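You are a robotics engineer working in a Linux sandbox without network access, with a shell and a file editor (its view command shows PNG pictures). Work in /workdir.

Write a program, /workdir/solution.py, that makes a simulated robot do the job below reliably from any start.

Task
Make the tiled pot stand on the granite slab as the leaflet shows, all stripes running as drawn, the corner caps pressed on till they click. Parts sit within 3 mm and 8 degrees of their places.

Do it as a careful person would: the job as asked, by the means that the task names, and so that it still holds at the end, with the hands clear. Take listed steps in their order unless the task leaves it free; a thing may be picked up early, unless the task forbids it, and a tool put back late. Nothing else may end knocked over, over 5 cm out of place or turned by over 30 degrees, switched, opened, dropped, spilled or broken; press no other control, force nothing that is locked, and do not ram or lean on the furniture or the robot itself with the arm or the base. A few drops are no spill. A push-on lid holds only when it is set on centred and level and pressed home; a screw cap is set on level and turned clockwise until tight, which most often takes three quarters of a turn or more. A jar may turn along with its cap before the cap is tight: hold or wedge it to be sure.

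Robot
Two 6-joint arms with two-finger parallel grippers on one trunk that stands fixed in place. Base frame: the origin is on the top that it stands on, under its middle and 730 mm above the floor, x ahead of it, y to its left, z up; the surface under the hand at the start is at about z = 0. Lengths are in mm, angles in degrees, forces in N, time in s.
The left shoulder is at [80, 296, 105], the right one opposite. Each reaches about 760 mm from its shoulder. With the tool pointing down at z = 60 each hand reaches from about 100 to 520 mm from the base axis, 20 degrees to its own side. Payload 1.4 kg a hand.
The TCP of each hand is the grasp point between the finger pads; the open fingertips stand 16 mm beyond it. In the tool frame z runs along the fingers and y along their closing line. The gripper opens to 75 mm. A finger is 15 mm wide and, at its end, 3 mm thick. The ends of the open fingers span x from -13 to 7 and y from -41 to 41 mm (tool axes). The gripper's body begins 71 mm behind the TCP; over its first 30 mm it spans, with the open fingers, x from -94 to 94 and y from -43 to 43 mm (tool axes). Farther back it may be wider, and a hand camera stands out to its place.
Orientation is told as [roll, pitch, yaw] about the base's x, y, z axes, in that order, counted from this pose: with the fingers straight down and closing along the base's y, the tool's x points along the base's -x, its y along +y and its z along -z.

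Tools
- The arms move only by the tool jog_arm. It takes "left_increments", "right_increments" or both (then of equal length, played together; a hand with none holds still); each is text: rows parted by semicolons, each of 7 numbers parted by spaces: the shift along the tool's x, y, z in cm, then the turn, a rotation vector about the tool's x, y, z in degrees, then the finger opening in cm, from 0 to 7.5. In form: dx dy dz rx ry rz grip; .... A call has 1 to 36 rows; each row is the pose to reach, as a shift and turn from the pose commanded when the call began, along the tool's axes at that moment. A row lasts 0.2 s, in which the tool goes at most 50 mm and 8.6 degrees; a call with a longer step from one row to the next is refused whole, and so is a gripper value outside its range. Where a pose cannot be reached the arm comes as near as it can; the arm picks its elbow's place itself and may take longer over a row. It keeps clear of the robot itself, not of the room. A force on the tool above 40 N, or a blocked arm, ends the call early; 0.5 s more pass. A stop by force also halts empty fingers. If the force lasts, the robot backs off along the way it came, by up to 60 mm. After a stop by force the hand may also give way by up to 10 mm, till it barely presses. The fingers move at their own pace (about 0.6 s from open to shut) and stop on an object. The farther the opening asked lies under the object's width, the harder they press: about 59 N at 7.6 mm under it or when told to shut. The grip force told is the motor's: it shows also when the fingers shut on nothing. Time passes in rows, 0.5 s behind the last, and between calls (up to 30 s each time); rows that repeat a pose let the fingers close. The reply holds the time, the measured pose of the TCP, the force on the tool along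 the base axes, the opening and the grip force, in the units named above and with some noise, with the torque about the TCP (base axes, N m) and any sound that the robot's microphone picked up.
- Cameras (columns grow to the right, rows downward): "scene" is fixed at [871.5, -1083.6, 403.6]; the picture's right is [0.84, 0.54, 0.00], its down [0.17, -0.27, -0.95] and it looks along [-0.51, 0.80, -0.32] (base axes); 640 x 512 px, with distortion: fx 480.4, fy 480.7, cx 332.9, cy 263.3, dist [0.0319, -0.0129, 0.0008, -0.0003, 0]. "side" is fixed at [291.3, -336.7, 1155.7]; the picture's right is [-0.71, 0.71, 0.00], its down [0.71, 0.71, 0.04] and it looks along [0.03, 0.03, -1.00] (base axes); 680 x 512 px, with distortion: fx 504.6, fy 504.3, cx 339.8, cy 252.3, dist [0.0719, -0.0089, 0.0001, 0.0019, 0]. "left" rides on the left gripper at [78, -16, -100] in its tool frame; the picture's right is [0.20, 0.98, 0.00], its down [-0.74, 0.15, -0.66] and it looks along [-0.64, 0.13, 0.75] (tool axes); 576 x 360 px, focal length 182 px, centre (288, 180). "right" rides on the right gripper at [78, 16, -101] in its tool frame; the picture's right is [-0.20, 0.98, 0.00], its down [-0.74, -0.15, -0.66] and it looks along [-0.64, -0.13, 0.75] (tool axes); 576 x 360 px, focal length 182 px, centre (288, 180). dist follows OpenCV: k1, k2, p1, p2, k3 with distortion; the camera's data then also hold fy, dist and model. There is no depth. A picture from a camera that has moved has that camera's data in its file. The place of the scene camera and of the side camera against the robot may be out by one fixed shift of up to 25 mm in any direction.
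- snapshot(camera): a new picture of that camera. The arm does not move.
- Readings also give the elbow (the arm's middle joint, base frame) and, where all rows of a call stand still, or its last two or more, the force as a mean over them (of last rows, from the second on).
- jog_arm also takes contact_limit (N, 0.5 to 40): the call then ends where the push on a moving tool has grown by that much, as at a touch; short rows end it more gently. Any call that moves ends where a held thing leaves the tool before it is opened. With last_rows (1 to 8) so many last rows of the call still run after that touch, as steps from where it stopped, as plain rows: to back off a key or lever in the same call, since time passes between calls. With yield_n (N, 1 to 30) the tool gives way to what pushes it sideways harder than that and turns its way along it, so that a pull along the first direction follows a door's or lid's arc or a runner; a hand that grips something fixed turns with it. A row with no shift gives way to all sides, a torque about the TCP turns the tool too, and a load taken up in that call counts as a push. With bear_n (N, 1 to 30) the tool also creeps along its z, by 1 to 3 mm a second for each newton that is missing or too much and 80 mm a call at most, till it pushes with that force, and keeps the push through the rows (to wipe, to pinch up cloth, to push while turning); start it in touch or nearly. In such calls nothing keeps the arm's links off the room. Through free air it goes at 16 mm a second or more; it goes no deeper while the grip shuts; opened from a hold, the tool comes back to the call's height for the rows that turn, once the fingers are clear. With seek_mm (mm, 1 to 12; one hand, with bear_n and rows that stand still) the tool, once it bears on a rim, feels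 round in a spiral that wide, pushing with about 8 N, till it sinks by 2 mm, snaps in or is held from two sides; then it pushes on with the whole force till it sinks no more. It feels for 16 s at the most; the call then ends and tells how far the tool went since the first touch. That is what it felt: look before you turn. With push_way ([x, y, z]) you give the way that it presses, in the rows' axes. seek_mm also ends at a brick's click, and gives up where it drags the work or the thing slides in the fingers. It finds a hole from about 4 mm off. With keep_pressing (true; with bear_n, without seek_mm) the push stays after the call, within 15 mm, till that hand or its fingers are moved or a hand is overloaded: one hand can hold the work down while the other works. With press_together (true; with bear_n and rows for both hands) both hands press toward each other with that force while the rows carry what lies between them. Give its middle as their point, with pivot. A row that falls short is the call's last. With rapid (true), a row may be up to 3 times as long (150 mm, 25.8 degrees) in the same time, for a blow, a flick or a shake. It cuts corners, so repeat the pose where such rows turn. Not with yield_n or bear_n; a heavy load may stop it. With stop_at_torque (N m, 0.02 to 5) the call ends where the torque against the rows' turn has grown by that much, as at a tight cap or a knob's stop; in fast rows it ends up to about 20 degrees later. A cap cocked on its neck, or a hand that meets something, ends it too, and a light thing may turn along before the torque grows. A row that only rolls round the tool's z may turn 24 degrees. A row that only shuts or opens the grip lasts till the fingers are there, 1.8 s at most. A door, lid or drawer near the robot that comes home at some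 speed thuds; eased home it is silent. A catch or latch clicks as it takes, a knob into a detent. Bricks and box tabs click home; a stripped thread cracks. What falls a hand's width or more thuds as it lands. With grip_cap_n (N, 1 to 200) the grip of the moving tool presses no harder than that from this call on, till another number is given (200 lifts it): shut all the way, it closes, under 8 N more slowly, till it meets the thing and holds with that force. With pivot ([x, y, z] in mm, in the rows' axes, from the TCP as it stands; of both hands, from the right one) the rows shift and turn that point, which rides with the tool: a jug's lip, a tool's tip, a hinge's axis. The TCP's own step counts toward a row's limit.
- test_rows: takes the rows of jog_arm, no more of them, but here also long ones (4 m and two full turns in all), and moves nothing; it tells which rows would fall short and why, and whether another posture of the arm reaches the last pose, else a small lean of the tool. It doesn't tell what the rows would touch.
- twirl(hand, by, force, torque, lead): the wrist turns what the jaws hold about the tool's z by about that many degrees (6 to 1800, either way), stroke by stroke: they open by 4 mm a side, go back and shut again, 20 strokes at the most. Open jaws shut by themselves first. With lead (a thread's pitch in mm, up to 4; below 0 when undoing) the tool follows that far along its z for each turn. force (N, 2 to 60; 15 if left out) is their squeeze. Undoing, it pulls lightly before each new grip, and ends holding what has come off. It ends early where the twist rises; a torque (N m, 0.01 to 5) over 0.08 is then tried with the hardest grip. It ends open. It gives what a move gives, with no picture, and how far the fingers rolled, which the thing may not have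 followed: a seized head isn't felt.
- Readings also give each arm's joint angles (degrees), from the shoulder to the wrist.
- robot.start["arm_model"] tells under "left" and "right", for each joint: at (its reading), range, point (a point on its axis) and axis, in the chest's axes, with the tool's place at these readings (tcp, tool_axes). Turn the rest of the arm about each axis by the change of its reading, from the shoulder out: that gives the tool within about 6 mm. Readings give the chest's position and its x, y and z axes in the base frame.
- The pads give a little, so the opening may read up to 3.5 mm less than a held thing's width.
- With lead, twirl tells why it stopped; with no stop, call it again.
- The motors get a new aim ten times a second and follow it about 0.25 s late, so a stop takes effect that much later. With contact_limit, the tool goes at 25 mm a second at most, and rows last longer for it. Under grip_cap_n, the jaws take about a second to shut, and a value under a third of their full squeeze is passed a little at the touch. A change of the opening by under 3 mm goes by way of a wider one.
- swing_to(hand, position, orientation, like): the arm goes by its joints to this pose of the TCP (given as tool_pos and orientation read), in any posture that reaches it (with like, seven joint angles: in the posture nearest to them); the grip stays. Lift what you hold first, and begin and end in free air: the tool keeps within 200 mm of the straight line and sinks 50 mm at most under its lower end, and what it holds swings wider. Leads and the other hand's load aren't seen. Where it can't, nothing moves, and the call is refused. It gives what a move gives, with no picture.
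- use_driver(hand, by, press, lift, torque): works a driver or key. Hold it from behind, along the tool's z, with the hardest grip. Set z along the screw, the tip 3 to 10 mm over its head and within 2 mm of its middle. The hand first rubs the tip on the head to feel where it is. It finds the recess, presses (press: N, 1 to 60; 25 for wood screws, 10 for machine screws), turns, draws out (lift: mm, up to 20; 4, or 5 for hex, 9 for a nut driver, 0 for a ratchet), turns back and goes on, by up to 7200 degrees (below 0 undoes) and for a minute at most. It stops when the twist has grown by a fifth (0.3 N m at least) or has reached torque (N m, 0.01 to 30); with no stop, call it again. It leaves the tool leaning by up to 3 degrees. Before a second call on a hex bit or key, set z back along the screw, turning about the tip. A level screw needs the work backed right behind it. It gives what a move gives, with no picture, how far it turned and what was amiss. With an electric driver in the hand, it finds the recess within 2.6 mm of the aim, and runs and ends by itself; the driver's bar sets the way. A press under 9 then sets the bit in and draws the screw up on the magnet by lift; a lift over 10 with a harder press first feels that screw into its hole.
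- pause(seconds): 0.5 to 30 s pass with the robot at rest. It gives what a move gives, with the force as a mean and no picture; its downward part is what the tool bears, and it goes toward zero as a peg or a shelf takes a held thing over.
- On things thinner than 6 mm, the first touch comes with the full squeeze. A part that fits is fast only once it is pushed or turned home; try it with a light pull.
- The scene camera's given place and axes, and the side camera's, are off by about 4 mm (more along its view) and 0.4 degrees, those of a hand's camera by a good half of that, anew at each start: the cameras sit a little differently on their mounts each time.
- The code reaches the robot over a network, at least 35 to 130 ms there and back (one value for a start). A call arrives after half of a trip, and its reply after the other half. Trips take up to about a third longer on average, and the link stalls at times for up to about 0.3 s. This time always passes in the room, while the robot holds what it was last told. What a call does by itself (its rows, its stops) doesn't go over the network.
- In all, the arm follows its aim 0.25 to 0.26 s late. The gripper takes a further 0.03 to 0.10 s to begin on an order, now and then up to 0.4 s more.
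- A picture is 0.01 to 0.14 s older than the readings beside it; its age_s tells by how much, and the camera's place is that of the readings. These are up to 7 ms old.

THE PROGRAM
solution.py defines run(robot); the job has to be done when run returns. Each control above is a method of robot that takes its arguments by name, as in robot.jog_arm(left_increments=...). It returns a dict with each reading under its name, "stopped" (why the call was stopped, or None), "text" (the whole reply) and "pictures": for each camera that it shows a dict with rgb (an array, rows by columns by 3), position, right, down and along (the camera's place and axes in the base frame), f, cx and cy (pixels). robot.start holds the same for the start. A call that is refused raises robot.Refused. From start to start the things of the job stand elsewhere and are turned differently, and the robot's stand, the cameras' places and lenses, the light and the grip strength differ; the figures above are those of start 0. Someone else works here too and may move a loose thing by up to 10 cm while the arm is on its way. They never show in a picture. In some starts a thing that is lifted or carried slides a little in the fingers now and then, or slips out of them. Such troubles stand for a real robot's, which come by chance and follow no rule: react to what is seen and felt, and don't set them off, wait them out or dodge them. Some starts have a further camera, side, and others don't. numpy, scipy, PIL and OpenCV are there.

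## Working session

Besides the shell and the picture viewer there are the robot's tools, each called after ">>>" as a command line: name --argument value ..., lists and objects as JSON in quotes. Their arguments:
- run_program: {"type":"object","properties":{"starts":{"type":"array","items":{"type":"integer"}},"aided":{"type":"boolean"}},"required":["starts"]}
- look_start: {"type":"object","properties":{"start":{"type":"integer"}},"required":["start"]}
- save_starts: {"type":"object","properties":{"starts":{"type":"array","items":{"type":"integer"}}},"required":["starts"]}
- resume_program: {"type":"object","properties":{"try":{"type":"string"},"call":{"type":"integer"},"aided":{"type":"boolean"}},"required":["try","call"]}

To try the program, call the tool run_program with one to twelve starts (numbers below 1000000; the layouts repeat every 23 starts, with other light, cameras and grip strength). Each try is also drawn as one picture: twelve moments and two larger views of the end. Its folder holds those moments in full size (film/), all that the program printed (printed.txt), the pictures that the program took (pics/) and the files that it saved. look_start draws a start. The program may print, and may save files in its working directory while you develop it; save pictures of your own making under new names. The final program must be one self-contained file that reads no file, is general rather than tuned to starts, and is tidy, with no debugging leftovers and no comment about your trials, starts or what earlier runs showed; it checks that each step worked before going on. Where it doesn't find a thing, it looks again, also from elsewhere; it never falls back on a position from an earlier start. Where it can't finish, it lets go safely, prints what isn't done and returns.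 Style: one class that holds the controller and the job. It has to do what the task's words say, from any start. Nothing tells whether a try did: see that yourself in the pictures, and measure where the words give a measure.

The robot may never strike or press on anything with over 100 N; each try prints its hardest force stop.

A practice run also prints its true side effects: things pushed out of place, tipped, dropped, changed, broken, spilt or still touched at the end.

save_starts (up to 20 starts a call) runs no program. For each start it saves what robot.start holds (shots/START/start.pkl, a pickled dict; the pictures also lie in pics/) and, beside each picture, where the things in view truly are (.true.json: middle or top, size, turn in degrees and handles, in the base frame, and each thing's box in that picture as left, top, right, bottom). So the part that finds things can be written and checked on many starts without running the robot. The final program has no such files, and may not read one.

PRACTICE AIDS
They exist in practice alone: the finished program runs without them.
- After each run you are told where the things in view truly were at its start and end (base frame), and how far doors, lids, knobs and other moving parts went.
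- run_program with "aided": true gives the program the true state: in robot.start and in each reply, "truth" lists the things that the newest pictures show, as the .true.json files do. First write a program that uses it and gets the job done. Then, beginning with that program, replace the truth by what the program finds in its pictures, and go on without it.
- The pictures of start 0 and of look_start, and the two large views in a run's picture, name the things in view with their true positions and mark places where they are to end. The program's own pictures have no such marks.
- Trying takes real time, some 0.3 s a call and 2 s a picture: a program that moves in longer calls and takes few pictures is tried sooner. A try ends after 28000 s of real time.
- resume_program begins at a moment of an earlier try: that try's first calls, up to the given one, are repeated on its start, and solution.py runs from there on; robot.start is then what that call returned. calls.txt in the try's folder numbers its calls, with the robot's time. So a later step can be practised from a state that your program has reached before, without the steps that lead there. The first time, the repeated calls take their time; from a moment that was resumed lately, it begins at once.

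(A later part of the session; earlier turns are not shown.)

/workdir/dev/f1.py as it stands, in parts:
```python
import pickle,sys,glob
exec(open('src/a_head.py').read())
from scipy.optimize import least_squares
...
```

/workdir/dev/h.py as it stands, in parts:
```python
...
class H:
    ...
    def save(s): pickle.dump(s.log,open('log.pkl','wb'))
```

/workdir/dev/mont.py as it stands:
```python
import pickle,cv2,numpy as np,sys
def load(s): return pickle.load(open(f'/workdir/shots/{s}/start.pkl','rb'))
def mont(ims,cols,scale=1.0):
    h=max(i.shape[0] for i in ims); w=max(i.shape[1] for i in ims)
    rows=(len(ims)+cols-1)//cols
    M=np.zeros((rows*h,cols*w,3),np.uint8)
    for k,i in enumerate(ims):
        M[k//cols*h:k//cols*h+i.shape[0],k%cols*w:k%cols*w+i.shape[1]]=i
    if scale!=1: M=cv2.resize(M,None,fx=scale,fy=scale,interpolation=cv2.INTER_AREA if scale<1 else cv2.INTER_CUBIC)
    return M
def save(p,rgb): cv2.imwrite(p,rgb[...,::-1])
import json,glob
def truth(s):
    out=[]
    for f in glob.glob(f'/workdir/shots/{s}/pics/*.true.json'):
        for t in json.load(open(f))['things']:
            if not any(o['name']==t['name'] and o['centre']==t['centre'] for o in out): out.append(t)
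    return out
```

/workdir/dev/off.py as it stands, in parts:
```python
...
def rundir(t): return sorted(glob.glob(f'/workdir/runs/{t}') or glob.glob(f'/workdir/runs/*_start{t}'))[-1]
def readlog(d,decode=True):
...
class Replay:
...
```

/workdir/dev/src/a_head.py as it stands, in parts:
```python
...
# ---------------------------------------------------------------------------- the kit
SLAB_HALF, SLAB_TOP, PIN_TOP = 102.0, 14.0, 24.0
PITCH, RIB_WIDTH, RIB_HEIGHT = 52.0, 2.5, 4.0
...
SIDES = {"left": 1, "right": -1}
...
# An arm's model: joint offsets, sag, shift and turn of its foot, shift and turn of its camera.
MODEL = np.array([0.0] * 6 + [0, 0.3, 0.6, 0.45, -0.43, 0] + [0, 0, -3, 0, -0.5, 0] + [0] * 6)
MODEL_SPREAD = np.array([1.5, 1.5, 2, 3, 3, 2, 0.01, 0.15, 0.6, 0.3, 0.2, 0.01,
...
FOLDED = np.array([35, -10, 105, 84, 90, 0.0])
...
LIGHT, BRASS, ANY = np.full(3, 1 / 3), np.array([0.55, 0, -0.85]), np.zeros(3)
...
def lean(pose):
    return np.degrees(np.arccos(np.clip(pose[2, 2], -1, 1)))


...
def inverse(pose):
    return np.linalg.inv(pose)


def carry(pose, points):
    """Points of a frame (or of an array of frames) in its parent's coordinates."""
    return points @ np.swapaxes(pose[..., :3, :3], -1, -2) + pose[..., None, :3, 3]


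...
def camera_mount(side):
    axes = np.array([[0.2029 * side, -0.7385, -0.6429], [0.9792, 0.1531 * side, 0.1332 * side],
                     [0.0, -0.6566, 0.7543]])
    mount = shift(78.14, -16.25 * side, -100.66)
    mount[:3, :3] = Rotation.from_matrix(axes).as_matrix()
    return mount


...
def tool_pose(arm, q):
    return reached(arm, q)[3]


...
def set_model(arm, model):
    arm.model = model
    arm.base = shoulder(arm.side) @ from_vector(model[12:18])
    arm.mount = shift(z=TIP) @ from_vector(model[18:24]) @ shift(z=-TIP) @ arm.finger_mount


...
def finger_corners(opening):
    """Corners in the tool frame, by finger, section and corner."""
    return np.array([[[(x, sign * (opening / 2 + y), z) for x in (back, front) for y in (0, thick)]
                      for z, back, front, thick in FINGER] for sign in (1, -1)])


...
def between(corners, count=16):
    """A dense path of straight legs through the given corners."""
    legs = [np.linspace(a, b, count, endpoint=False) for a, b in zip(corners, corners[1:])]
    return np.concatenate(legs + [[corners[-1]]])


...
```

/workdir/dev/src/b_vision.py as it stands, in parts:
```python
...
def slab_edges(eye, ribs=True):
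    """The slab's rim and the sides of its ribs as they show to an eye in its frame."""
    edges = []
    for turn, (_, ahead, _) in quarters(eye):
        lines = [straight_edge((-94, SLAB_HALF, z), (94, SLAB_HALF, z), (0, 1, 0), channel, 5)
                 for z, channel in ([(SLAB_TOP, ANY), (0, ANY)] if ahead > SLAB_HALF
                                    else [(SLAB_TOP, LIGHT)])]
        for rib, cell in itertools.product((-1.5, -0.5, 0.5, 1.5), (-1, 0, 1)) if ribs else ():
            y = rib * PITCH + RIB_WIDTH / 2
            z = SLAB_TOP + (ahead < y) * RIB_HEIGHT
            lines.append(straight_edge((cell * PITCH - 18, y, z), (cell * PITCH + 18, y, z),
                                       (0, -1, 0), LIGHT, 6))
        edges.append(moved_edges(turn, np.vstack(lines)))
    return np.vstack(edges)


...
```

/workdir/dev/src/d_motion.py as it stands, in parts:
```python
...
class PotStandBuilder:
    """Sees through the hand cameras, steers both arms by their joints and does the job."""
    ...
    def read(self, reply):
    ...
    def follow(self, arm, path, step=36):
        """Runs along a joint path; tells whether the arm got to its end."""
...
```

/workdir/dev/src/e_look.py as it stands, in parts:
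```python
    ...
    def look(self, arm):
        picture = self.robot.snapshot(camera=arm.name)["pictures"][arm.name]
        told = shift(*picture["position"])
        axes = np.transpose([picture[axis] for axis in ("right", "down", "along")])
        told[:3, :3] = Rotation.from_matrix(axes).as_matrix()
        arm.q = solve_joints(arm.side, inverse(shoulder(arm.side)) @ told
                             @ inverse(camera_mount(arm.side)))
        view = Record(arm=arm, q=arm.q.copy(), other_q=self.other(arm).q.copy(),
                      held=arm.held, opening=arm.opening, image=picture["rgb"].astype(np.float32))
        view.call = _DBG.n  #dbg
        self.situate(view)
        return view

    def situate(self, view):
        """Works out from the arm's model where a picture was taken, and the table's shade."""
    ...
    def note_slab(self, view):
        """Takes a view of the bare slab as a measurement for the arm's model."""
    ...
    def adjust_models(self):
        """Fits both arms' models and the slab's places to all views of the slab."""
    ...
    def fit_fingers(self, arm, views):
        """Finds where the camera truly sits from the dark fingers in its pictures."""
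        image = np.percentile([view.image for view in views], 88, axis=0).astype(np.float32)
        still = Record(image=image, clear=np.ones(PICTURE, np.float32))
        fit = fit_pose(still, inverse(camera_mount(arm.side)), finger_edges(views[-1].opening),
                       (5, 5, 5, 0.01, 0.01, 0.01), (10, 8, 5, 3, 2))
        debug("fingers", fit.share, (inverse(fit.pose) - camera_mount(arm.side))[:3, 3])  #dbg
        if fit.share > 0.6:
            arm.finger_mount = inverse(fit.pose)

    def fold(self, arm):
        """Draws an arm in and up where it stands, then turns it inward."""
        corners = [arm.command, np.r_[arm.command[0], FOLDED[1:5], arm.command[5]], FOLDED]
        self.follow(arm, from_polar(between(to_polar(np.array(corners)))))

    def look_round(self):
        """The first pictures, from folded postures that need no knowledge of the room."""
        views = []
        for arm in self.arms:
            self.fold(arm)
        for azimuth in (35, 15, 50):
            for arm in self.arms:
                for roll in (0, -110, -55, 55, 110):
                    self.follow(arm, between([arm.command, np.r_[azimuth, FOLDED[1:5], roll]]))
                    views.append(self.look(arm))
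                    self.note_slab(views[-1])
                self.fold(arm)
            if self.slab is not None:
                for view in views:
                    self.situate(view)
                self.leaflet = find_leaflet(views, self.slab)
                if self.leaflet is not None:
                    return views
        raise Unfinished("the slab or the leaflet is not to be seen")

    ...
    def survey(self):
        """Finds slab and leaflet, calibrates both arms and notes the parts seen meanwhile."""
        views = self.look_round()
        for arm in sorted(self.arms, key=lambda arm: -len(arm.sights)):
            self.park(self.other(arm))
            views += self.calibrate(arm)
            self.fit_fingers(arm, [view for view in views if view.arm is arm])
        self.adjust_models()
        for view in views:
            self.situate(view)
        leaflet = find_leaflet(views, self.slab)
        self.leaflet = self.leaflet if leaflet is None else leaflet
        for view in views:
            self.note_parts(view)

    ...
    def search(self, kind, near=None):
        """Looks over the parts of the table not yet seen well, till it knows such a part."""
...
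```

>>> run_program --starts '[2,17]'

```text
start 2: the program ran to its end; ended at 945 s after 484 calls; force stops 4, the hardest at 41 N; side effects: stand tile is still touched; picture: runs/008_start2/film.png
truly, at the start (base frame, mm): granite slab middle [330.0, -50.0, 12.0], turned -90.0 degrees; brown centre tile middle [481.0, -42.0, 6.0], turned -148.0 degrees; grey striped tile middle [288.0, 199.0, 6.0], turned 100.0 degrees; grey striped tile middle [349.0, 121.0, 6.0], turned -79.0 degrees; grey striped tile middle [264.0, 394.0, 6.0], turned -91.0 degrees; grey striped tile middle [89.0, 80.0, 6.0], turned 72.0 degrees; cream striped tile middle [498.0, 237.0, 6.0], turned 23.0 degrees; cream striped tile middle [118.0, -23.0, 6.0], turned 122.0 degrees; cream striped tile middle [200.0, 137.0, 6.0], turned 163.0 degrees; cream striped tile middle [433.0, 141.0, 6.0], turned -109.0 degrees; walnut edge strip middle [170.0, -147.0, 6.0], turned -69.0 degrees; walnut edge strip middle [368.0, -253.0, 6.0], turned -21.0 degrees; walnut edge strip middle [140.0, -422.0, 6.0], turned -40.0 degrees; walnut edge strip middle [470.0, -392.0, 6.0], turned 60.0 degrees; brass corner cap middle [499.0, -220.0, 6.0], turned 114.0 degrees; brass corner cap middle [475.0, -158.0, 6.0], turned -88.0 degrees
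truly, at the end (base frame, mm): granite slab middle [333.0, -59.0, 12.0], turned -91.0 degrees; brown centre tile middle [333.0, -58.0, 22.0], turned 179.0 degrees; grey striped tile middle [288.0, 199.0, 6.0], turned 100.0 degrees; grey striped tile middle [349.0, 121.0, 6.0], turned -79.0 degrees; grey striped tile middle [340.0, 4.0, 32.0], turned 178.0 degrees; grey striped tile middle [89.0, 80.0, 6.0], turned 72.0 degrees; cream striped tile middle [498.0, 237.0, 6.0], turned 23.0 degrees; cream striped tile middle [118.0, -23.0, 6.0], turned 122.0 degrees; cream striped tile middle [200.0, 137.0, 6.0], turned 163.0 degrees; cream striped tile middle [433.0, 141.0, 6.0], turned -109.0 degrees; walnut edge strip middle [243.0, -57.0, 22.0], turned -91.0 degrees; walnut edge strip middle [331.0, -148.0, 22.0], turned -1.0 degrees; walnut edge strip middle [407.0, -68.0, 30.0], turned -83.0 degrees; walnut edge strip middle [335.0, 31.0, 22.0], turned -1.0 degrees; brass corner cap middle [425.0, 29.0, 23.0], turned 80.0 degrees; brass corner cap middle [246.0, 33.0, 23.0], turned -1.0 degrees
Traceback (most recent call last):
  File "solution.py", line 1429, in run
    try: main(job)
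         ~~~~^^^^^
  File "solution.py", line 1426, in main
    def main(job): job.work()
                   ~~~~~~~~^^
  File "solution.py", line 1393, in work
    self.insert(arm, *places[0])
    ~~~~~~~~~~~^^^^^^^^^^^^^^^^^
  File "solution.py", line 1337, in insert
    miss = measure(2)
  File "solution.py", line 1325, in measure
    found = view.camera @ find_slab(view, self.placed, heading(slab) + np.arange(-20, 21, 5)).pose
                          ^^^^^^^^^^^^^^^^^^^^^^^^^^^^^^^^^^^^^^^^^^^^^^^^^^^^^^^^^^^^^^^^^^^^^^^^
AttributeError: 'NoneType' object has no attribute 'pose'

start 17: the program ran to its end; ended at 445 s after 198 calls; force stops 1, the hardest at 41 N; side effects: stand corner is still touched; picture: runs/008_start17/film.png
truly, at the start (base frame, mm): granite slab middle [330.0, 50.0, 12.0], turned -90.0 degrees; brown centre tile middle [321.0, 380.0, 6.0], turned -125.0 degrees; grey striped tile middle [171.0, 112.0, 6.0], turned 60.0 degrees; grey striped tile middle [145.0, 206.0, 6.0], turned 145.0 degrees; grey striped tile middle [458.0, 238.0, 6.0], turned 29.0 degrees; grey striped tile middle [428.0, 480.0, 6.0], turned 14.0 degrees; cream striped tile middle [229.0, 213.0, 6.0], turned -54.0 degrees; cream striped tile middle [138.0, 410.0, 6.0], turned 80.0 degrees; cream striped tile middle [377.0, 229.0, 6.0], turned 146.0 degrees; cream striped tile middle [427.0, 393.0, 6.0], turned 125.0 degrees; walnut edge strip middle [544.0, -215.0, 6.0], turned 155.0 degrees; walnut edge strip middle [285.0, -139.0, 6.0], turned -21.0 degrees; walnut edge strip middle [374.0, -240.0, 6.0], turned 18.0 degrees; walnut edge strip middle [283.0, -359.0, 6.0], turned -30.0 degrees; brass corner cap middle [169.0, -29.0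, 6.0], turned -125.0 degrees; brass corner cap middle [535.0, -316.0, 6.0], turned -177.0 degrees
truly, at the end (base frame, mm): granite slab middle [330.0, 50.0, 12.0], turned -90.0 degrees; brown centre tile middle [321.0, 380.0, 6.0], turned -125.0 degrees; grey striped tile middle [171.0, 112.0, 6.0], turned 60.0 degrees; grey striped tile middle [145.0, 206.0, 6.0], turned 145.0 degrees; grey striped tile middle [458.0, 238.0, 6.0], turned 29.0 degrees; grey striped tile middle [428.0, 480.0, 6.0], turned 14.0 degrees; cream striped tile middle [229.0, 213.0, 6.0], turned -54.0 degrees; cream striped tile middle [138.0, 410.0, 6.0], turned 80.0 degrees; cream striped tile middle [377.0, 229.0, 6.0], turned 146.0 degrees; cream striped tile middle [427.0, 393.0, 6.0], turned 125.0 degrees; walnut edge strip middle [544.0, -215.0, 6.0], turned 155.0 degrees; walnut edge strip middle [285.0, -140.0, 6.0], turned -20.0 degrees; walnut edge strip middle [374.0, -240.0, 6.0], turned 18.0 degrees; walnut edge strip middle [283.0, -359.0, 6.0], turned -30.0 degrees; brass corner cap middle [222.0, 131.0, 9.0], turned -94.0 degrees; brass corner cap middle [420.0, -40.0, 23.0], turned -143.0 degrees
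Traceback (most recent call last):
  File "solution.py", line 1429, in run
    try: main(job)
         ~~~~^^^^^
  File "solution.py", line 1426, in main
    def main(job): job.work()
                   ~~~~~~~~^^
  File "solution.py", line 1393, in work
    self.insert(arm, *places[0])
    ~~~~~~~~~~~^^^^^^^^^^^^^^^^^
  File "solution.py", line 1333, in insert
    measure(6)
    ~~~~~~~^^^
  File "solution.py", line 1325, in measure
    found = view.camera @ find_slab(view, self.placed, heading(slab) + np.arange(-20, 21, 5)).pose
                          ^^^^^^^^^^^^^^^^^^^^^^^^^^^^^^^^^^^^^^^^^^^^^^^^^^^^^^^^^^^^^^^^^^^^^^^^
AttributeError: 'NoneType' object has no attribute 'pose'
```

```bash
cd /workdir; d=$(ls -d runs/*_start2 | tail -1); grep -v "models" $d/debug.txt | cut -c1-170 | head -90
```

```text
[24] leaflet 525.00 -50.00 0.00 0.87 0.26
[32] follow short [ 0.09 -0.72 -0.71  5.15 -0.5   2.19]
[36] follow short [-0.26 -0.31 -1.47  6.57  0.18  2.16]
[41] fingers 1.00 [1.   4.99 0.84]
[52] slab moved 70.88
[54] slab moved 35.80
[56] slab moved 22.60
[58] fingers 0.99 [-3.57  1.98  7.67]
[58] leaflet 525.00 -55.00 0.00 0.63 0.26
[58] choose cap right [ 244.66 -373.61] tilt 0.00 3.19
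[61] part cap [ 1.51 -2.05 -3.12 -0.08  0.06 -0.  ] 0.94 1.00
[61] pick miss [-1.34  4.51 40.51  0.34 -0.66  0.2 ]
[62] descend [-0.21 -0.1   0.43  0.62 -0.05 -0.03]
[63] part cap [-0.06 -1.74 -0.66 -0.1   0.06 -0.  ] 1.00 1.00
[63] pick miss [-0.48  2.27  2.41  0.15  0.29  0.34]
[64] descend [ 0.03 -0.06  0.56  0.64  0.08  0.02]
[65] part cap [-0.04  0.2  -0.13 -0.02  0.04 -0.  ] 0.98 1.00
[65] pick miss [ 0.01 -0.2   2.05  0.09  0.06  0.16]
[66] descend [0.08 0.52 0.   0.56 0.18 0.17]
[67] part cap [ 0.14 -0.24 -0.57 -0.13  0.09  0.  ] 0.94 1.00
[67] pick miss [-1.99  1.54  2.82  0.27 -0.15  0.28]
[68] descend [ 0.08  0.73 -0.01  0.63  0.03 -0.22]
[69] part cap [-0.3  -0.12  0.51 -0.06  0.01 -0.  ] 0.98 1.00
[69] pick miss [-1.59  0.79  1.93 -0.01 -0.05 -0.12]
[70] descend [ 0.01  0.07  0.5   1.1  -0.27 -0.01]
[71] closed 18.10
[73] held [ 1.29  2.42 -1.58 -0.33 -1.1   0.  ] y -1.48 1.00 0.00
[75] held [-1.09  0.46  1.    0.07  6.54 -0.  ] y -1.01 0.96 0.00
[75] slab [-2.38 -0.55  1.03  0.35 -0.09 -0.48] 377 0.94
[75] MISS [ 2.87  0.39 27.63 -0.59  5.67  0.71] [-0.2  0.3  0.3]
[76] descend [-0.16 -0.88 -1.3  -1.27  0.04  0.12]
[77] held [-0.25  0.17  0.26  0.05  0.72 -0.  ] y -0.83 1.00 0.00
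[77] slab [ 0.94 -0.9  -0.85 -0.21 -0.16 -0.02] 302 0.83
[77] MISS [-3.14 -2.83  5.33 -0.85  1.2   0.45] [-0.1 -0.2  0.3]
[78] descend [-0.07 -0.38 -0.46 -0.49  0.11 -0.17]
[79] held [-0.27  0.04  0.31  0.06  0.15 -0.  ] y -0.79 1.00 0.00
[79] slab [ 0.03 -0.19  0.2  -0.03 -0.01 -0.01] 310 0.84
[79] MISS [-1.45 -0.66 10.07 -0.25  0.37  0.04] [0.  0.3 0. ]
[80] descend [ 0.02  0.37  0.37  0.61 -0.1   0.11]
[81] held [ 0.07 -0.07 -0.07  0.02 -0.2  -0.  ] y -0.86 1.00 0.00
[81] slab [-0.15  0.51 -0.49  0.03  0.05  0.04] 300 0.83
[81] MISS [ 0.55 -0.31  3.08  0.08 -0.42  0.14] [0.  0.1 6.5]
[82] push 10 [-2.08  0.01  2.34 -0.42 -0.89  0.02] [-0.1 -0.9  6.1] None 
[83] push 20 [-2.19  0.2   3.17 -0.52 -0.78  0.03] [ 0.2 -2.7 16.3] None 
[84] push 30 [-1.56  0.22  3.99 -0.53 -0.68 -0.06] [-0.3 -4.6 22.8] None 
[85] push 40 [-0.76 -2.14  8.11  0.11 -0.16 -0.3 ] [-0.7 -5.4 31. ] None 
[86] stopped right stopped in row 5 (right hand): the force on the tool passed its limit at 41 N (the readings are from after the stop); the commanded pose is now the mea
[86] push 50 [-2.87 -0.84  2.27 -0.59 -0.43 -0.34] [0.1 0.2 2.2] None 
[88] held [-0.44  0.04  0.6   0.09  1.09  0.  ] y -0.82 1.00 0.00
[88] slab [-0.72  0.62  0.39  0.11  0.14 -0.  ] 287 0.81
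[88] MISS [ 2.23 -0.05 -2.22  0.57  0.58  0.39] [-0.4 -2.5  6. ]
[89] opened 24.20
[91] slab [ 0.44 -1.21  0.41 -0.18 -0.13 -0.08] 305 0.83
[91] PLACED cap [ 3.43 -0.61 -2.83 -1.24 -1.89  0.06] 0.93 1.00
[91] choose cap right [ 334.78 -350.72] tilt 0.00 2.87
[93] part cap [-2.87 -2.28 -3.29 -0.01  0.06 -0.  ] 1.00 1.00
[93] pick miss [-1.95  2.49 32.66 -0.79  0.6   0.15]
[94] descend [-0.09  0.3   0.13  0.61 -0.45  0.04]
[95] part cap [ 1.02 -0.2  -1.03 -0.15  0.06  0.  ] 0.96 0.00
[96] choose cap right [ 465.76 -161.69] tilt 12.00 4.28
[98] part cap [ 1.65 -3.82 -4.28 -0.07 -0.16 -0.  ] 1.00 1.00
[98] pick miss [-5.4   5.56 32.89  0.57  0.27 -0.45]
[99] descend [ 0.03  0.65 -0.48  0.14  0.18 -0.07]
[100] part cap [ 0.77 -0.4  -0.29 -0.12 -0.22  0.  ] 1.00 1.00
[100] pick miss [-3.59  0.46  2.91  0.32  0.31  0.02]
[101] descend [0.23 0.32 0.07 0.29 0.04 0.23]
[102] part cap [ 0.2   0.44 -0.74 -0.09 -0.18  0.  ] 1.00 1.00
[102] pick miss [-0.7  -1.88  3.26  0.09  0.16  0.17]
[103] descend [ 0.1   0.23  0.4   0.59 -0.06  0.1 ]
[104] part cap [-0.12  0.19  0.14 -0.12 -0.15  0.  ] 1.00 1.00
[104] pick miss [-0.03 -0.93  3.04 -0.    0.18  0.11]
[105] descend [ 0.14  0.1   0.56  0.37 -0.28  0.08]
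[106] part cap [ 0.11 -0.15 -0.38 -0.06 -0.12  0.  ] 0.98 1.00
[106] pick miss [ 1.51 -1.07  3.26 -0.18 -0.2   0.01]
[107] descend [0.36 0.36 0.2  1.01 0.13 0.47]
[108] closed 17.90
[110] held [ 0.13 -1.39  1.19  0.29 -0.99 -0.  ] y -0.86 1.00 1.00
[112] held [ 0.04 -0.08 -0.2  -0.14  1.06  0.  ] y -0.94 0.88 1.00
[112] slab [-2.58 -0.1   0.24 -0.03  0.03 -0.42] 296 0.87
[112] MISS [-5.23 -3.69 14.93 -0.01  2.51 -0.27] [1.6 1.7 0.7]
[113] descend [-0.56 -1.08 -0.75 -0.99  0.48 -0.64]
[114] held [ 0.17 -0.21 -0.15 -0.23 -0.31  0.  ] y -1.15 0.92 1.00
[114] slab [ 0.5  -0.97 -0.81 -0.1  -0.01 -0.19] 246 0.81
[114] MISS [-0.08  7.11  3.78  0.51  0.4   0.35] [0.5 1.1 6. ]
[115] descend [-0.18 -0.49 -1.31 -1.69  0.25 -0.36]
[116] held [ 0.23  0.06 -0.18 -0.12 -0.07  0.  ] y -1.09 0.96 1.00
[116] slab [-0.21  0.22  0.65 -0.01 -0.04  0.03] 251 0.81
[116] MISS [ 0.    2.75  3.72  0.27  0.07 -0.04] [-0.9  0.2  1.3]
[117] descend [-0.11  0.01  0.64  0.67  0.17 -0.02]
[118] held [-0.18  0.09  0.25 -0.12 -0.04  0.  ] y -1.00 0.96 1.00
```

```bash
cd /workdir/dev && cat >> off.py <<'E'
def pic(L,i): 
    p=list(L[i][2]['pictures'].values())[0]['rgb'];return p if p.ndim==3 else cv2.imdecode(p,1)
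def zoom(L,calls,box=(215,110,365,230),s=2.5,cols=3,f='a.png'):
    ims=[]
    for i in calls:
        im=cv2.resize(pic(L,i)[box[1]:box[3],box[0]:box[2]],None,fx=s,fy=s,interpolation=cv2.INTER_CUBIC);cv2.putText(im,str(i),(2,14),0,.5,(0,255,0));ims.append(im)
    save(f,mont(ims,cols))
E
python3 - <<'E'
from off import *
d=rundir('008_start2');L=readlog(d,False)
for i in (62,64,66,68,70,71,99,101,103,105,107): r=L[i][2];print(i,r['right_tool_pos'],r['right_ft_force'],r['right_grasp_force'],r.get('sound'))
print(L[86][2]['stopped']);print({k for n,_,r in L if isinstance(r,dict) for k in r}-set(L[1][2]))
for i,(n,k,r) in enumerate(L):
    if isinstance(r,dict) and ('click' in r['text'] or 'thud' in r['text']): print(i,[l for l in r['text'].split('\n') if 'click' in l or 'thud' in l])
for i in (32,36): print(L[i][2]['text'][:100],L[i][2]['left_joint angles'])
zoom(L,(61,63,73,79,81,88,91,110,116))
E
ls -la --time-style=full-iso ../runs/008_start2/solution.py ../runs/008_start2/log.pk | cut -c30-; grep cpu ../runs/008_start2/debug.txt
```

```text
62 [256.2, -380.7, 16.6] [-0.1, -1.0, 4.7] 0.1 None
64 [256.5, -383.4, 16.6] [-0.4, -1.7, 7.6] 0.0 None
66 [254.6, -382.0, 16.4] [-1.0, -0.8, 6.6] 0.0 None
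68 [254.8, -382.5, 16.4] [-0.9, -1.1, 10.2] 0.0 None
70 [254.1, -383.2, 16.6] [-0.1, -1.7, 10.4] 0.1 None
71 [259.7, -384.4, 16.4] [0.5, -0.8, 9.5] 51.4 None
99 [476.3, -153.6, 19.7] [1.3, 0.1, 9.9] 0.3 None
101 [479.3, -155.4, 19.6] [-2.3, -0.9, 6.7] 0.4 None
103 [479.5, -154.0, 19.7] [-1.5, -2.9, 9.8] 0.2 None
105 [481.1, -154.1, 19.7] [-0.3, -2.2, 11.2] 0.1 None
107 [477.3, -156.4, 19.3] [-1.0, -2.1, 12.5] 0.1 None
stopped in row 5 (right hand): the force on the tool passed its limit at 41 N (the readings are from after the stop); the commanded pose is now the measured one
{"right joints allow a turn about the tool's z of", 'heard', 'left_mean force', 'arm_model', 'stops so far', 'stopped in row 6 (right hand)', 'stopped in row 5 (right hand)', 'right_mean force', 'taken', 'stopped in row 14 (right hand)', 'right hand out of reach, approached as far as the arm can'}
clock: 71.4
left_tool_pos: [150.4, 459.6, 162.2]
left_orientation: [0.4, -1.0, 59.4]
left_ft_force:  [-60.0, -10.1, 0.0, 105.1, 83.9, 90.3, -0.6]
clock: 80.3
left_tool_pos: [150.3, 459.5, 162.1]
left_orientation: [0.3, -1.0, 59.4]
left_ft_force:  [-60.0, -10.1, 0.0, 105.2, 83.9, 90.3, -0.6]
9942 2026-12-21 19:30:50.797944808 +0000 ../runs/008_start2/log.pk
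1637 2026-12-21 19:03:59.436019355 +0000 ../runs/008_start2/solution.py
[484] cpu 135.62
```

View /workdir/dev/a.png

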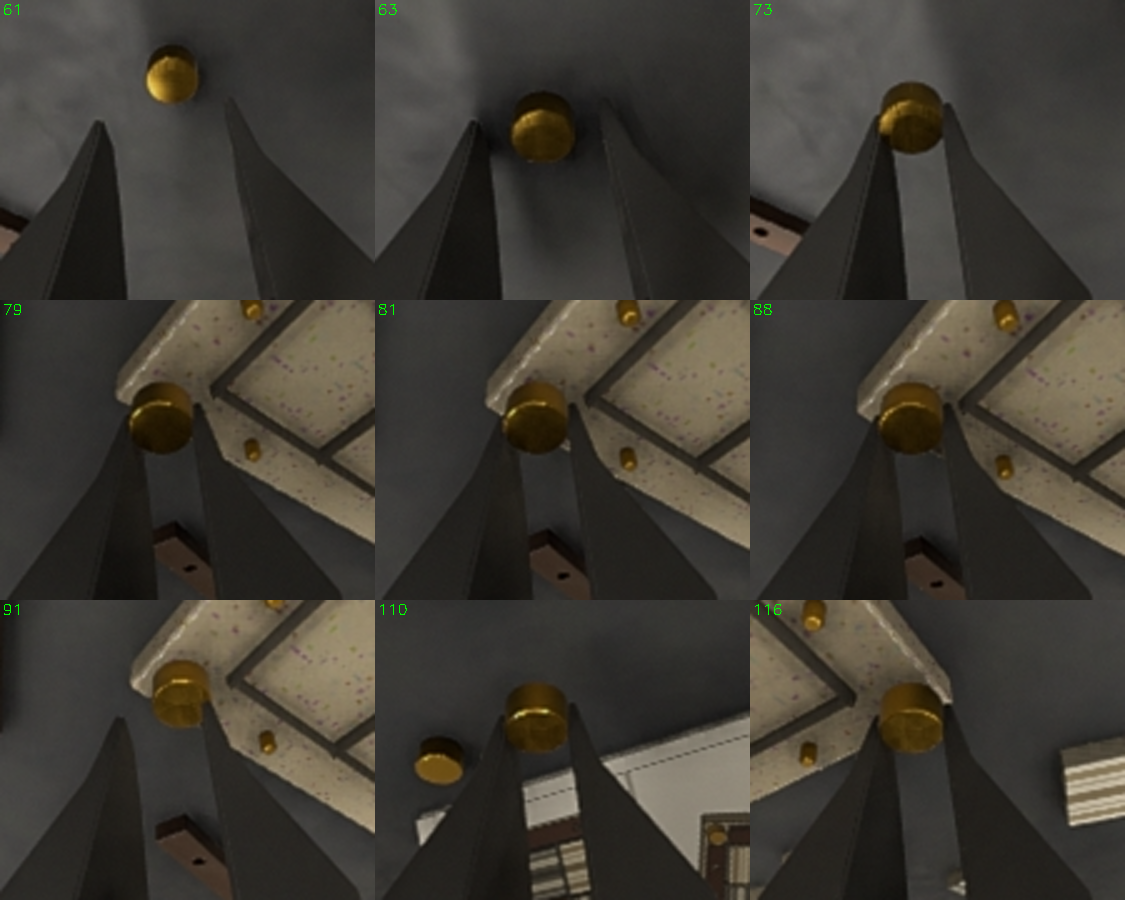

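```bash
cd /workdir/dev && python3 - <<'E'
from off import *
for t in ('008_start2','008_start17'):
    d=rundir(t);L=readlog(d,False)
    for i,(n,k,r) in enumerate(L):
        if isinstance(r,dict):
            for key in r:
                if key=='heard' or 'reach' in key: print(t,i,key,r[key],r.get('right_ft_force'))
d=rundir('008_start2');L=readlog(d,False)
for i in (32,36): print(L[i][2]['text'][-300:].replace('\n',' | '), L[i][2]['left_joint angles'],L[i-1][0],L[i+1][0],L[i+1][2]['left_joint angles'])
print(L[31][2]['left_joint angles'] if L[31][0]!='snapshot' else L[30][2]['left_joint angles'],len(L[32][1]['left_increments'].split(';')))
E
grep -E "PLACED|closed|opened|stopped|choose|spot" ../runs/008_start2/debug.txt | cut -c1-110 | tail -n +5| head -60
```

```text
008_start2 236 heard snap [2.2, 0.4, 6.3]
008_start2 238 heard pop [-1.4, -0.8, 9.9]
008_start2 240 heard snap [-2.0, -1.5, 18.2]
008_start2 241 heard pop [-3.2, -2.8, 22.4]
008_start2 242 heard snap [-3.2, -5.5, 24.8]
008_start2 243 heard pop [-4.8, -5.5, 27.1]
008_start2 352 right hand out of reach, approached as far as the arm can row 13 (row 13: the arm would meet the robot's body; short by 9.0 mm and 1.0 degrees) [1.0, 0.1, -0.5]
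008_start17 176 heard snap [-6.3, -2.5, 23.7]
008_start17 178 heard pop [-3.5, -2.0, -1.5]
th: 75.1 | right_grasp_force: 0.1 | right_joint angles: [38.9, 15.4, 0.0, 106.0, 44.0, 65.5, -106.5] | right_elbow: [128.9, -244.1, 360.7] | right joints allow a turn about the tool's z of: [230.0, 0.0] | chest position: [-0.2, 0.0, 104.9] | chest axes: [[1.0, 0.0, 0.0001], [0.0, 1.0, 0.0], [-0.0001, 0.0, 1.0]] [-60.0, -10.1, 0.0, 105.1, 83.9, 90.3, -0.6] snapshot swing_to [-60.0, -10.1, 0.0, 105.1, 83.9, 90.3, -0.6]
th: 75.1 | right_grasp_force: 0.0 | right_joint angles: [38.6, 15.7, 0.0, 105.3, 45.3, 66.2, -106.4] | right_elbow: [130.9, -244.7, 360.5] | right joints allow a turn about the tool's z of: [230.0, 0.0] | chest position: [-0.2, 0.0, 104.9] | chest axes: [[1.0, 0.0, 0.0001], [0.0, 1.0, 0.0], [-0.0001, 0.0, 1.0]] [-60.0, -10.1, 0.0, 105.2, 83.9, 90.3, -0.6] snapshot swing_to [-60.0, -10.1, 0.0, 105.2, 83.9, 90.3, -0.6]
[91] PLACED cap [ 3.43 -0.61 -2.83 -1.24 -1.89  0.06] 0.93 1.00
[91] choose cap right [ 334.78 -350.72] tilt 0.00 2.87
[96] choose cap right [ 465.76 -161.69] tilt 12.00 4.28
[108] closed 17.90
[126] stopped right stopped in row 5 (right hand): the force on the tool passed its limit at 40 N (the reading
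[129] opened 23.70
[131] PLACED cap [ 3.48 -1.42 -2.81  0.57 -1.52  0.56] 0.96 1.00
[131] choose cap right [ 442.35 -148.94] tilt 12.00 4.16
[169] choose cap right [ 332.08 -349.28] tilt 0.00 2.88
[181] closed 17.70
[196] stopped right stopped in row 5 (right hand): the force on the tool passed its limit at 40 N (the reading
[199] opened 23.80
[201] PLACED cap [-0.19 -1.52 -2.08 -0.4  -4.49  0.26] 0.67 0.78
[201] choose cap right [ 488.19 -228.68] tilt 12.00 5.11
[213] closed 17.60
[246] opened 23.40
[248] PLACED cap [ 3.96 -0.93 -2.54  0.11 -2.27  0.25] 0.98 1.00
[262] choose strip right [ 147.5  -133.97] tilt 0.00 2.56
[269] choose strip right [ 155.78 -141.86] tilt 0.00 2.45
[281] closed 17.10
[310] opened 22.60
[312] PLACED strip [-0.52 -0.12  0.61 -1.18  0.74  0.07] 0.93 0.84
[312] choose strip right [ 343.79 -251.45] tilt 0.00 2.63
[319] closed 17.00
[334] stopped right stopped in row 14 (right hand): the force on the tool passed its limit at 40 N (the readin
[348] opened 25.40
[349] stopped right stopped in row 6 (right hand): the held thing left the tool; the commanded pose is now the
[351] PLACED strip [ 1.45 -0.93  7.79 -0.53 -5.59 -0.26] 0.74 0.69
[351] choose strip right [ 123.38 -422.25] tilt 0.00 3.84
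[353] choose strip right [ 455.6  -400.18] tilt 12.00 3.85
[362] closed 16.60
[389] opened 22.90
[391] PLACED strip [ 0.85 -0.32 -0.54 -0.1  -0.   -0.33] 0.96 0.60
[391] choose strip right [ 123.38 -422.25] tilt 0.00 4.81
[398] closed 17.20
[420] opened 23.00
[422] PLACED strip [ 1.49 -2.77  7.49 -1.11 -5.19 -0.26] 0.55 0.93
[422] choose centre right [472.18 -49.69] tilt 12.00 4.52
[434] closed 47.10
[463] opened 53.10
[465] PLACED centre [-0.98  0.27  1.19 -0.54  0.99 -0.03] 0.91 0.85
[465] choose grey left [249.36 396.68] tilt 12.00 3.81
[478] closed 47.00Traceback (most recent call last):
  File "<stdin>", line 10, in <module>
KeyError: 'left_increments'
```

```bash
cd /workdir/dev && cat > t12.py <<'E'
from off import *
d=rundir('008_start2');L=readlog(d,False)
for i in (30,32,33,34,36,37):
    r=L[i][2]
    if 'clock' in r: print(i,L[i][0],r['right_tool_pos'],r['right_ft_force'],r['right_moment'],r['right_joint angles'])
print([t['size'] for t in truth(2) if 'cap' in t['name'] or 'strip' in t['name'][-5:] or 'centre' in t['name']],[t['foot_top_z'] for t in truth(2) if 'cap' in t['name']])
E
python3 t12.py; grep -E "MISS|push" ../runs/008_start2/debug.txt | awk -F'[][]' '$2>213 && $2<249' | cut -c1-100;  grep -E "MISS|push|PLACED|stopp" ../runs/008_start17/debug.txt | awk -F'[][]' '$2>160' | cut -c1-100
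```

```text
30 jog_arm [347.1, 28.7, 138.4] [-0.1, 0.4, 1.4] [0.0, 0.01, 0.04] [52.5, 29.6, 0.0, 64.0, 81.5, 113.2, 111.7]
32 jog_arm [355.1, -22.5, 51.6] [-5.1, -1.7, 7.2] [-0.3, 0.24, -0.12] [38.9, 15.4, 0.0, 106.0, 44.0, 65.5, -106.5]
33 swing_to [354.2, -22.3, 52.5] [0.5, 1.5, 1.9] [-0.06, 0.08, 0.01] [38.9, 15.3, 0.0, 105.9, 44.2, 65.3, -106.3]
34 jog_arm [338.8, -46.5, 83.0] [-1.9, -0.6, 0.1] [0.03, 0.0, 0.05] [36.2, 37.7, 0.0, 65.7, 80.8, 71.3, -18.9]
36 jog_arm [356.5, -27.1, 50.9] [-1.5, -2.6, 6.5] [-0.29, 0.22, -0.08] [38.6, 15.7, 0.0, 105.3, 45.3, 66.2, -106.4]
37 swing_to [355.4, -27.5, 51.2] [-0.7, 0.1, 1.2] [-0.02, -0.01, 0.03] [38.6, 15.7, 0.0, 105.2, 45.6, 66.1, -106.2]
[[48.0, 48.0, 11.0], [156.0, 18.0, 11.0], [156.0, 18.0, 11.0], [156.0, 18.0, 11.0], [156.0, 18.0, 11.0], [19.0, 19.0, 11.0], [19.0, 19.0, 11.0]] [[0.0, 11.0], [0.0, 11.0]]
[217] MISS [ 2.44  1.5  30.8  -0.36  3.1   0.96] [ 0.7  0.6 -0.6]
[219] MISS [-0.89  0.42  5.16  0.26  1.82  0.78] [2.8 1.8 4.1]
[221] MISS [-0.93  2.33  5.83  0.44  0.81  0.42] [0.5 1.5 0.8]
[223] MISS [-0.56  0.83  5.39  0.61 -0.29 -0.05] [0.7 1.1 9.5]
[225] MISS [-1.07  2.04  6.5   0.21  0.36 -0.06] [ 0.  -0.4  0.4]
[227] MISS [-1.9  -0.36  6.78  0.37  0.46  0.2 ] [ 0.5  0.2 -0.4]
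[229] MISS [-0.54  1.01  5.55  0.31 -0.54  0.2 ] [-1.5 -0.5  7. ]
[231] MISS [-0.02 -0.72 11.23  0.2   0.21  0.09] [ 0.5 -0.3 -0.2]
[233] MISS [-0.96  1.67  9.01  0.34  0.2   0.31] [-0.3 -0.5 -0.7]
[235] MISS [ 2.64 -0.45 -0.87 -0.03 -0.42 -0.04] [1.3 0.8 5. ]
[236] push 10 [-2.46 -1.11  2.17  0.11 -0.73  0.02] [2.2 0.4 6.3] None 
[237] push 20 [-2.05 -0.76  3.06  0.14 -1.32  0.13] [1.7 0.4 9.7] None 
[238] push 30 [-1.84 -0.96  3.49  0.04 -1.92  0.14] [-1.4 -0.8  9.9] None 
[239] push 40 [-1.57 -1.    4.61  0.03 -2.41  0.15] [-1.5 -1.9 16.1] None 
[240] push 50 [-1.46 -0.7   5.35  0.03 -2.61  0.16] [-2.  -1.5 18.2] None 
[241] push 60 [-1.26 -0.82  6.04  0.03 -3.    0.17] [-3.2 -2.8 22.4] None 
[242] push 70 [-1.02 -0.4   6.63 -0.12 -3.5   0.08] [-3.2 -5.5 24.8] None 
[243] push 80 [-1.09 -0.49  7.41 -0.12 -3.6   0.09] [-4.8 -5.5 27.1] None 
[245] MISS [ 1.96 -0.56 -0.65 -0.    4.52  0.17] [-1.6 -2.3  3.9]
[163] MISS [ 3.91 -4.83 22.15 -0.45 -0.04 -0.07] [3.  2.  0.8]
[165] MISS [ 1.72 -3.18  5.99 -0.59  0.64 -0.12] [ 1.9  1.5 -0.3]
[167] MISS [ 1.5  -1.47 11.83 -0.17 -0.29 -0.24] [-0.3  1.2  0.5]
[169] MISS [-1.18 -0.76  4.94 -0.14  5.3   0.24] [2.1 0.5 7.2]
[170] push 10 [-0.74 -0.62 -4.53 -0.21 -0.21 -0.11] [-0.3 -0.3  7.4] None 
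[171] push 20 [-0.8  -0.65 -4.12 -0.24 -0.71 -0.12] [-1.1 -0.9  9.2] None 
[172] push 30 [-2.01  0.25  4.08 -0.28 -1.6  -0.13] [-1.7 -1.1  9.3] None 
[173] push 40 [-1.84 -0.36  4.56 -0.27 -1.9  -0.03] [-1.8 -0.9 16.1] None 
[174] push 50 [-1.72 -0.14  4.82 -0.32 -2.4  -0.14] [-3.7 -1.2 19.2] None 
[175] push 60 [-1.69 -0.64  5.   -0.21 -2.8  -0.04] [-4.4 -4.5 21.4] None 
[176] push 70 [-1.58 -0.05  5.22 -0.23 -3.1  -0.04] [-6.3 -2.5 23.7] None 
[177] push 80 [-1.55 -0.14  6.25 -0.22 -3.51  0.05] [-6.7 -4.1 28.4] None 
[179] MISS [ 2.72 -0.16  4.05  0.36  4.62 -0.03] [-3.5 -2.  -1.5]
[182] PLACED cap [ 3.87 -0.59 -2.92 -1.38 -1.24  0.1 ] 0.98 1.00
```

```bash
cd /workdir/dev && python3 - <<'E'
s=open('src/a_head.py').read()
s=s.replace("SLAB_HALF, SLAB_TOP, PIN_TOP = 102.0, 14.0, 24.0","SLAB_HALF, SLAB_BOTTOM, SLAB_TOP, PIN_TOP = 102.0, 3.0, 16.0, 24.0")
s=s.replace("+ [0, 0, -3, 0, -0.5, 0] +","+ [0, 0, 0, 0, -0.6, 0] +")
open('src/a_head.py','w').write(s)
s=open('src/b_vision.py').read()
s=s.replace("[(SLAB_TOP, ANY), (0, ANY)] if ahead > SLAB_HALF","[(SLAB_TOP, ANY), (SLAB_BOTTOM, ANY)] if ahead > SLAB_HALF")
open('src/b_vision.py','w').write(s)
E
cat >> off.py <<'E'
def views_of(d,calls=None,j=None):
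    """re-creates views from a log; yields (i, name, reply or view)"""
    R=Replay(d);j=j or PotStandBuilder(R);j.robot=R;j.read(R.start)
    for i,(n,k,r) in enumerate(R.L):
        if i==0 or isinstance(r,str): continue
        if n=='snapshot':
            if k['camera'] in SIDES and (calls is None or i in calls): R.i=i-1;yield j,i,j.look(j.arms[k['camera']=='right'])
        elif 'clock' in r: j.read(r)
E
cat > t13.py <<'E'
from off import *
debug=lambda *a:0
import off;off.debug=debug
for t in ('007_start0','007_start11','007_start13','008_start2','008_start17'):
    V=[v for j,i,v in views_of(rundir(t),range(58))];j=PotStandBuilder(Record(start=readlog(rundir(t),False)[0][2]))
    for a in j.arms:
        W=[v for v in V if v.arm.name==a.name];o=[]
        for sel in (W[:5],W):
            j.fit_fingers(a,sel);o.append((a.finger_mount-camera_mount(a.side))[:3,3])
        print(t,a.name,*o)
E
python3 t13.py
```

```text
007_start0 left [-0.55 -0.44 -1.41] [-0.53 -0.45 -1.43]
007_start0 right [-0.52 -0.97  2.19] [-0.5  -1.02  2.3 ]
007_start11 left [ 1.48 -0.34  0.61] [ 1.54 -0.34  0.69]
007_start11 right [-2.61 -0.24  4.35] [-2.58 -0.28  4.54]
007_start13 left [ 3.41 -1.61 -0.5 ] [ 3.4  -1.62 -0.27]
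007_start13 right [-1.13 -3.5   6.57] [-1.16 -3.52  6.66]
008_start2 left [-3.58  1.98  7.48] [-3.57  1.98  7.71]
008_start2 right [1.   4.96 0.87] [1.   4.99 0.84]
008_start17 left [ 2.05 -0.07 -1.02] [ 2.06 -0.09 -1.04]
008_start17 right [ 0.77 -0.48  4.08] [ 0.79 -0.48  4.19]
```

```bash
cd /workdir/dev && python3 - <<'E'
s=open('src/e_look.py').read()
s=s.replace('''                for roll in (0, -110, -55, 55, 110):
                    self.follow(arm, between([arm.command, np.r_[azimuth, FOLDED[1:5], roll]]))
                    views.append(self.look(arm))
                    self.note_slab(views[-1])
                self.fold(arm)
''','''                for roll in (-110, -55, 0, 55, 110):
                    self.follow(arm, between([arm.command, np.r_[azimuth, FOLDED[1:5], roll]]))
                    views.append(self.look(arm))
                self.fit_fingers(arm, views[-5:])
                for view in views[-5:]:
                    self.situate(view)
                    self.note_slab(view)
''')
s=s.replace('''            arm.finger_mount = inverse(fit.pose)
''','''            arm.finger_mount = inverse(fit.pose)
            set_model(arm, arm.model)
''')
s=s.replace('''            self.fit_fingers(arm, [view for view in views if view.arm is arm])
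        self.adjust_models()
''','')
s=s.replace("corners = [arm.command, np.r_[arm.command[0], FOLDED[1:5], arm.command[5]], FOLDED]","""corners = [arm.command, np.r_[arm.command[0], FOLDED[1:5], arm.command[5]],
                   np.r_[FOLDED[:5], -110]]""")
open('src/e_look.py','w').write(s)
E
cat > t13.py <<'E'
from off import *
import off;off.debug=lambda *a:0
for t,n in (('008_start2',58),('008_start17',58)):
    d=rundir(t);n=int(re.search(r'\[(\d+)\] choose',open(d+'/debug.txt').read())[1])
    V=[]
    for j,i,v in views_of(d,range(n+1)): V.append(v)
    for a in j.arms: j.fit_fingers(a,[v for v in V if v.arm is a][:5])
    for v in V: j.situate(v);j.note_slab(v)
    print(t,j.misfit,j.slab_places,[len(a.sights) for a in j.arms])
    for a in j.arms: print(a.model)
    j.robot=None;pickle.dump(j.__dict__,open(d+'/state_recal.pk','wb'))
    L=readlog(d,False);picks=[int(x) for x in re.findall(r'\[(\d+)\] pick miss',open(d+'/debug.txt').read())]
    for i in picks:
        r=L[i-1][2]
        if 'clock' not in r: continue
        a=j.arms[L[i][1]['camera']=='right'];j.read(r)
        if a.force[2]>2.5:
            T=tool_pose(a,a.q);tips=carry(T,finger_corners(a.opening).reshape(-1,3))[:,2].reshape(2,-1).min(1)
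            print('(%s %.0f,%.0f t%.0f F%.0f: %.1f %.1f)'%(a.name[0],*T[:2,3],180-lean(T),a.force[2],*tips),end=' ')
    print()
E
python3 t13.py
```

```text
008_start2 127.94450113263454 [array([318.64, -53.51,  -0.5 ]), array([320.61, -60.99,  -1.33])] [10, 11]
[-0.35 -0.55  0.81  0.62 -2.83  0.22  0.    0.41  0.75  0.74 -0.29  0.   -2.08  2.7   6.39  0.48 -0.12  0.01 -0.87 -0.56 -0.16 -0.16  0.27  0.07]
[-0.71 -0.41 -0.12  3.17 -0.99  0.74  0.    0.21  0.68  0.73 -0.52  0.    2.08 -2.7  -0.93 -0.31 -0.48 -0.03 -1.47 -0.08  0.09 -0.38  0.04  0.03]
(r 246,-375 t0 F5: 2.3 2.6) (r 247,-378 t0 F8: 2.4 2.5) (r 245,-377 t0 F7: 2.2 2.2) (r 245,-377 t0 F10: 2.1 2.2) (r 464,-164 t12 F10: 1.1 1.0) (r 467,-166 t12 F7: 0.9 0.8) (r 467,-165 t13 F10: 0.8 0.9) (r 468,-165 t13 F11: 0.7 0.8) (r 331,-353 t1 F7: 2.4 2.6) (r 329,-355 t0 F8: 1.9 2.1) (r 329,-354 t0 F12: 2.2 2.5) (r 328,-355 t0 F13: 2.1 2.2) (r 490,-219 t12 F6: 2.0 2.2) (r 489,-222 t12 F6: 2.0 2.1) (r 490,-221 t12 F7: 1.8 2.2) (r 157,-142 t1 F5: 1.4 2.3) (r 157,-146 t2 F3: 1.4 2.9) (r 159,-146 t3 F3: 1.6 3.6) (r 467,-42 t11 F7: 1.4 1.8) (r 469,-45 t12 F5: 1.9 2.0) (r 468,-46 t11 F4: 2.2 2.4) (l 258,400 t13 F4: 3.1 2.8) 
008_start17 59.158147019005995 [array([338.21,  50.8 ,   0.16])] [10, 8]
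[-0.37  0.18  0.45 -1.56 -0.36  0.13  0.    0.24  0.46  0.5  -0.57  0.    4.65  0.46  1.59 -0.03 -1.23  0.01 -1.01  0.1  -0.19  0.01  0.2  -0.02]
[ 0.4  -0.27  0.23 -3.78  1.32  2.64  0.    0.33  0.56  0.43 -0.44  0.   -4.65 -0.46  2.55 -0.08 -0.94  0.02 -1.18  0.13 -0.17  0.09 -0.18  0.03]
(l 179,-28 t0 F5: 1.8 1.8) (l 180,-27 t0 F5: 1.9 1.8) (l 180,-27 t0 F5: 1.8 1.8) (l 180,-27 t1 F7: 1.8 1.8) (r 441,-103 t13 F4: 0.9 1.0) (r 438,-102 t12 F4: 0.5 0.7) (r 438,-101 t13 F5: 0.6 0.8) (r 437,-101 t13 F7: 0.5 0.8) (r 432,-100 t13 F4: 0.8 0.6) (r 431,-100 t13 F4: 0.7 0.8) (r 431,-101 t13 F5: 0.6 0.7) (r 549,-315 t13 F3: 1.0 1.1) (r 548,-317 t12 F6: 0.9 0.9) (r 489,-79 t32 F5: 0.4 0.7) (r 488,-75 t31 F5: 0.2 0.4) (r 489,-75 t31 F5: 0.2 0.7) (r 488,-74 t31 F7: -0.2 0.1) 
```

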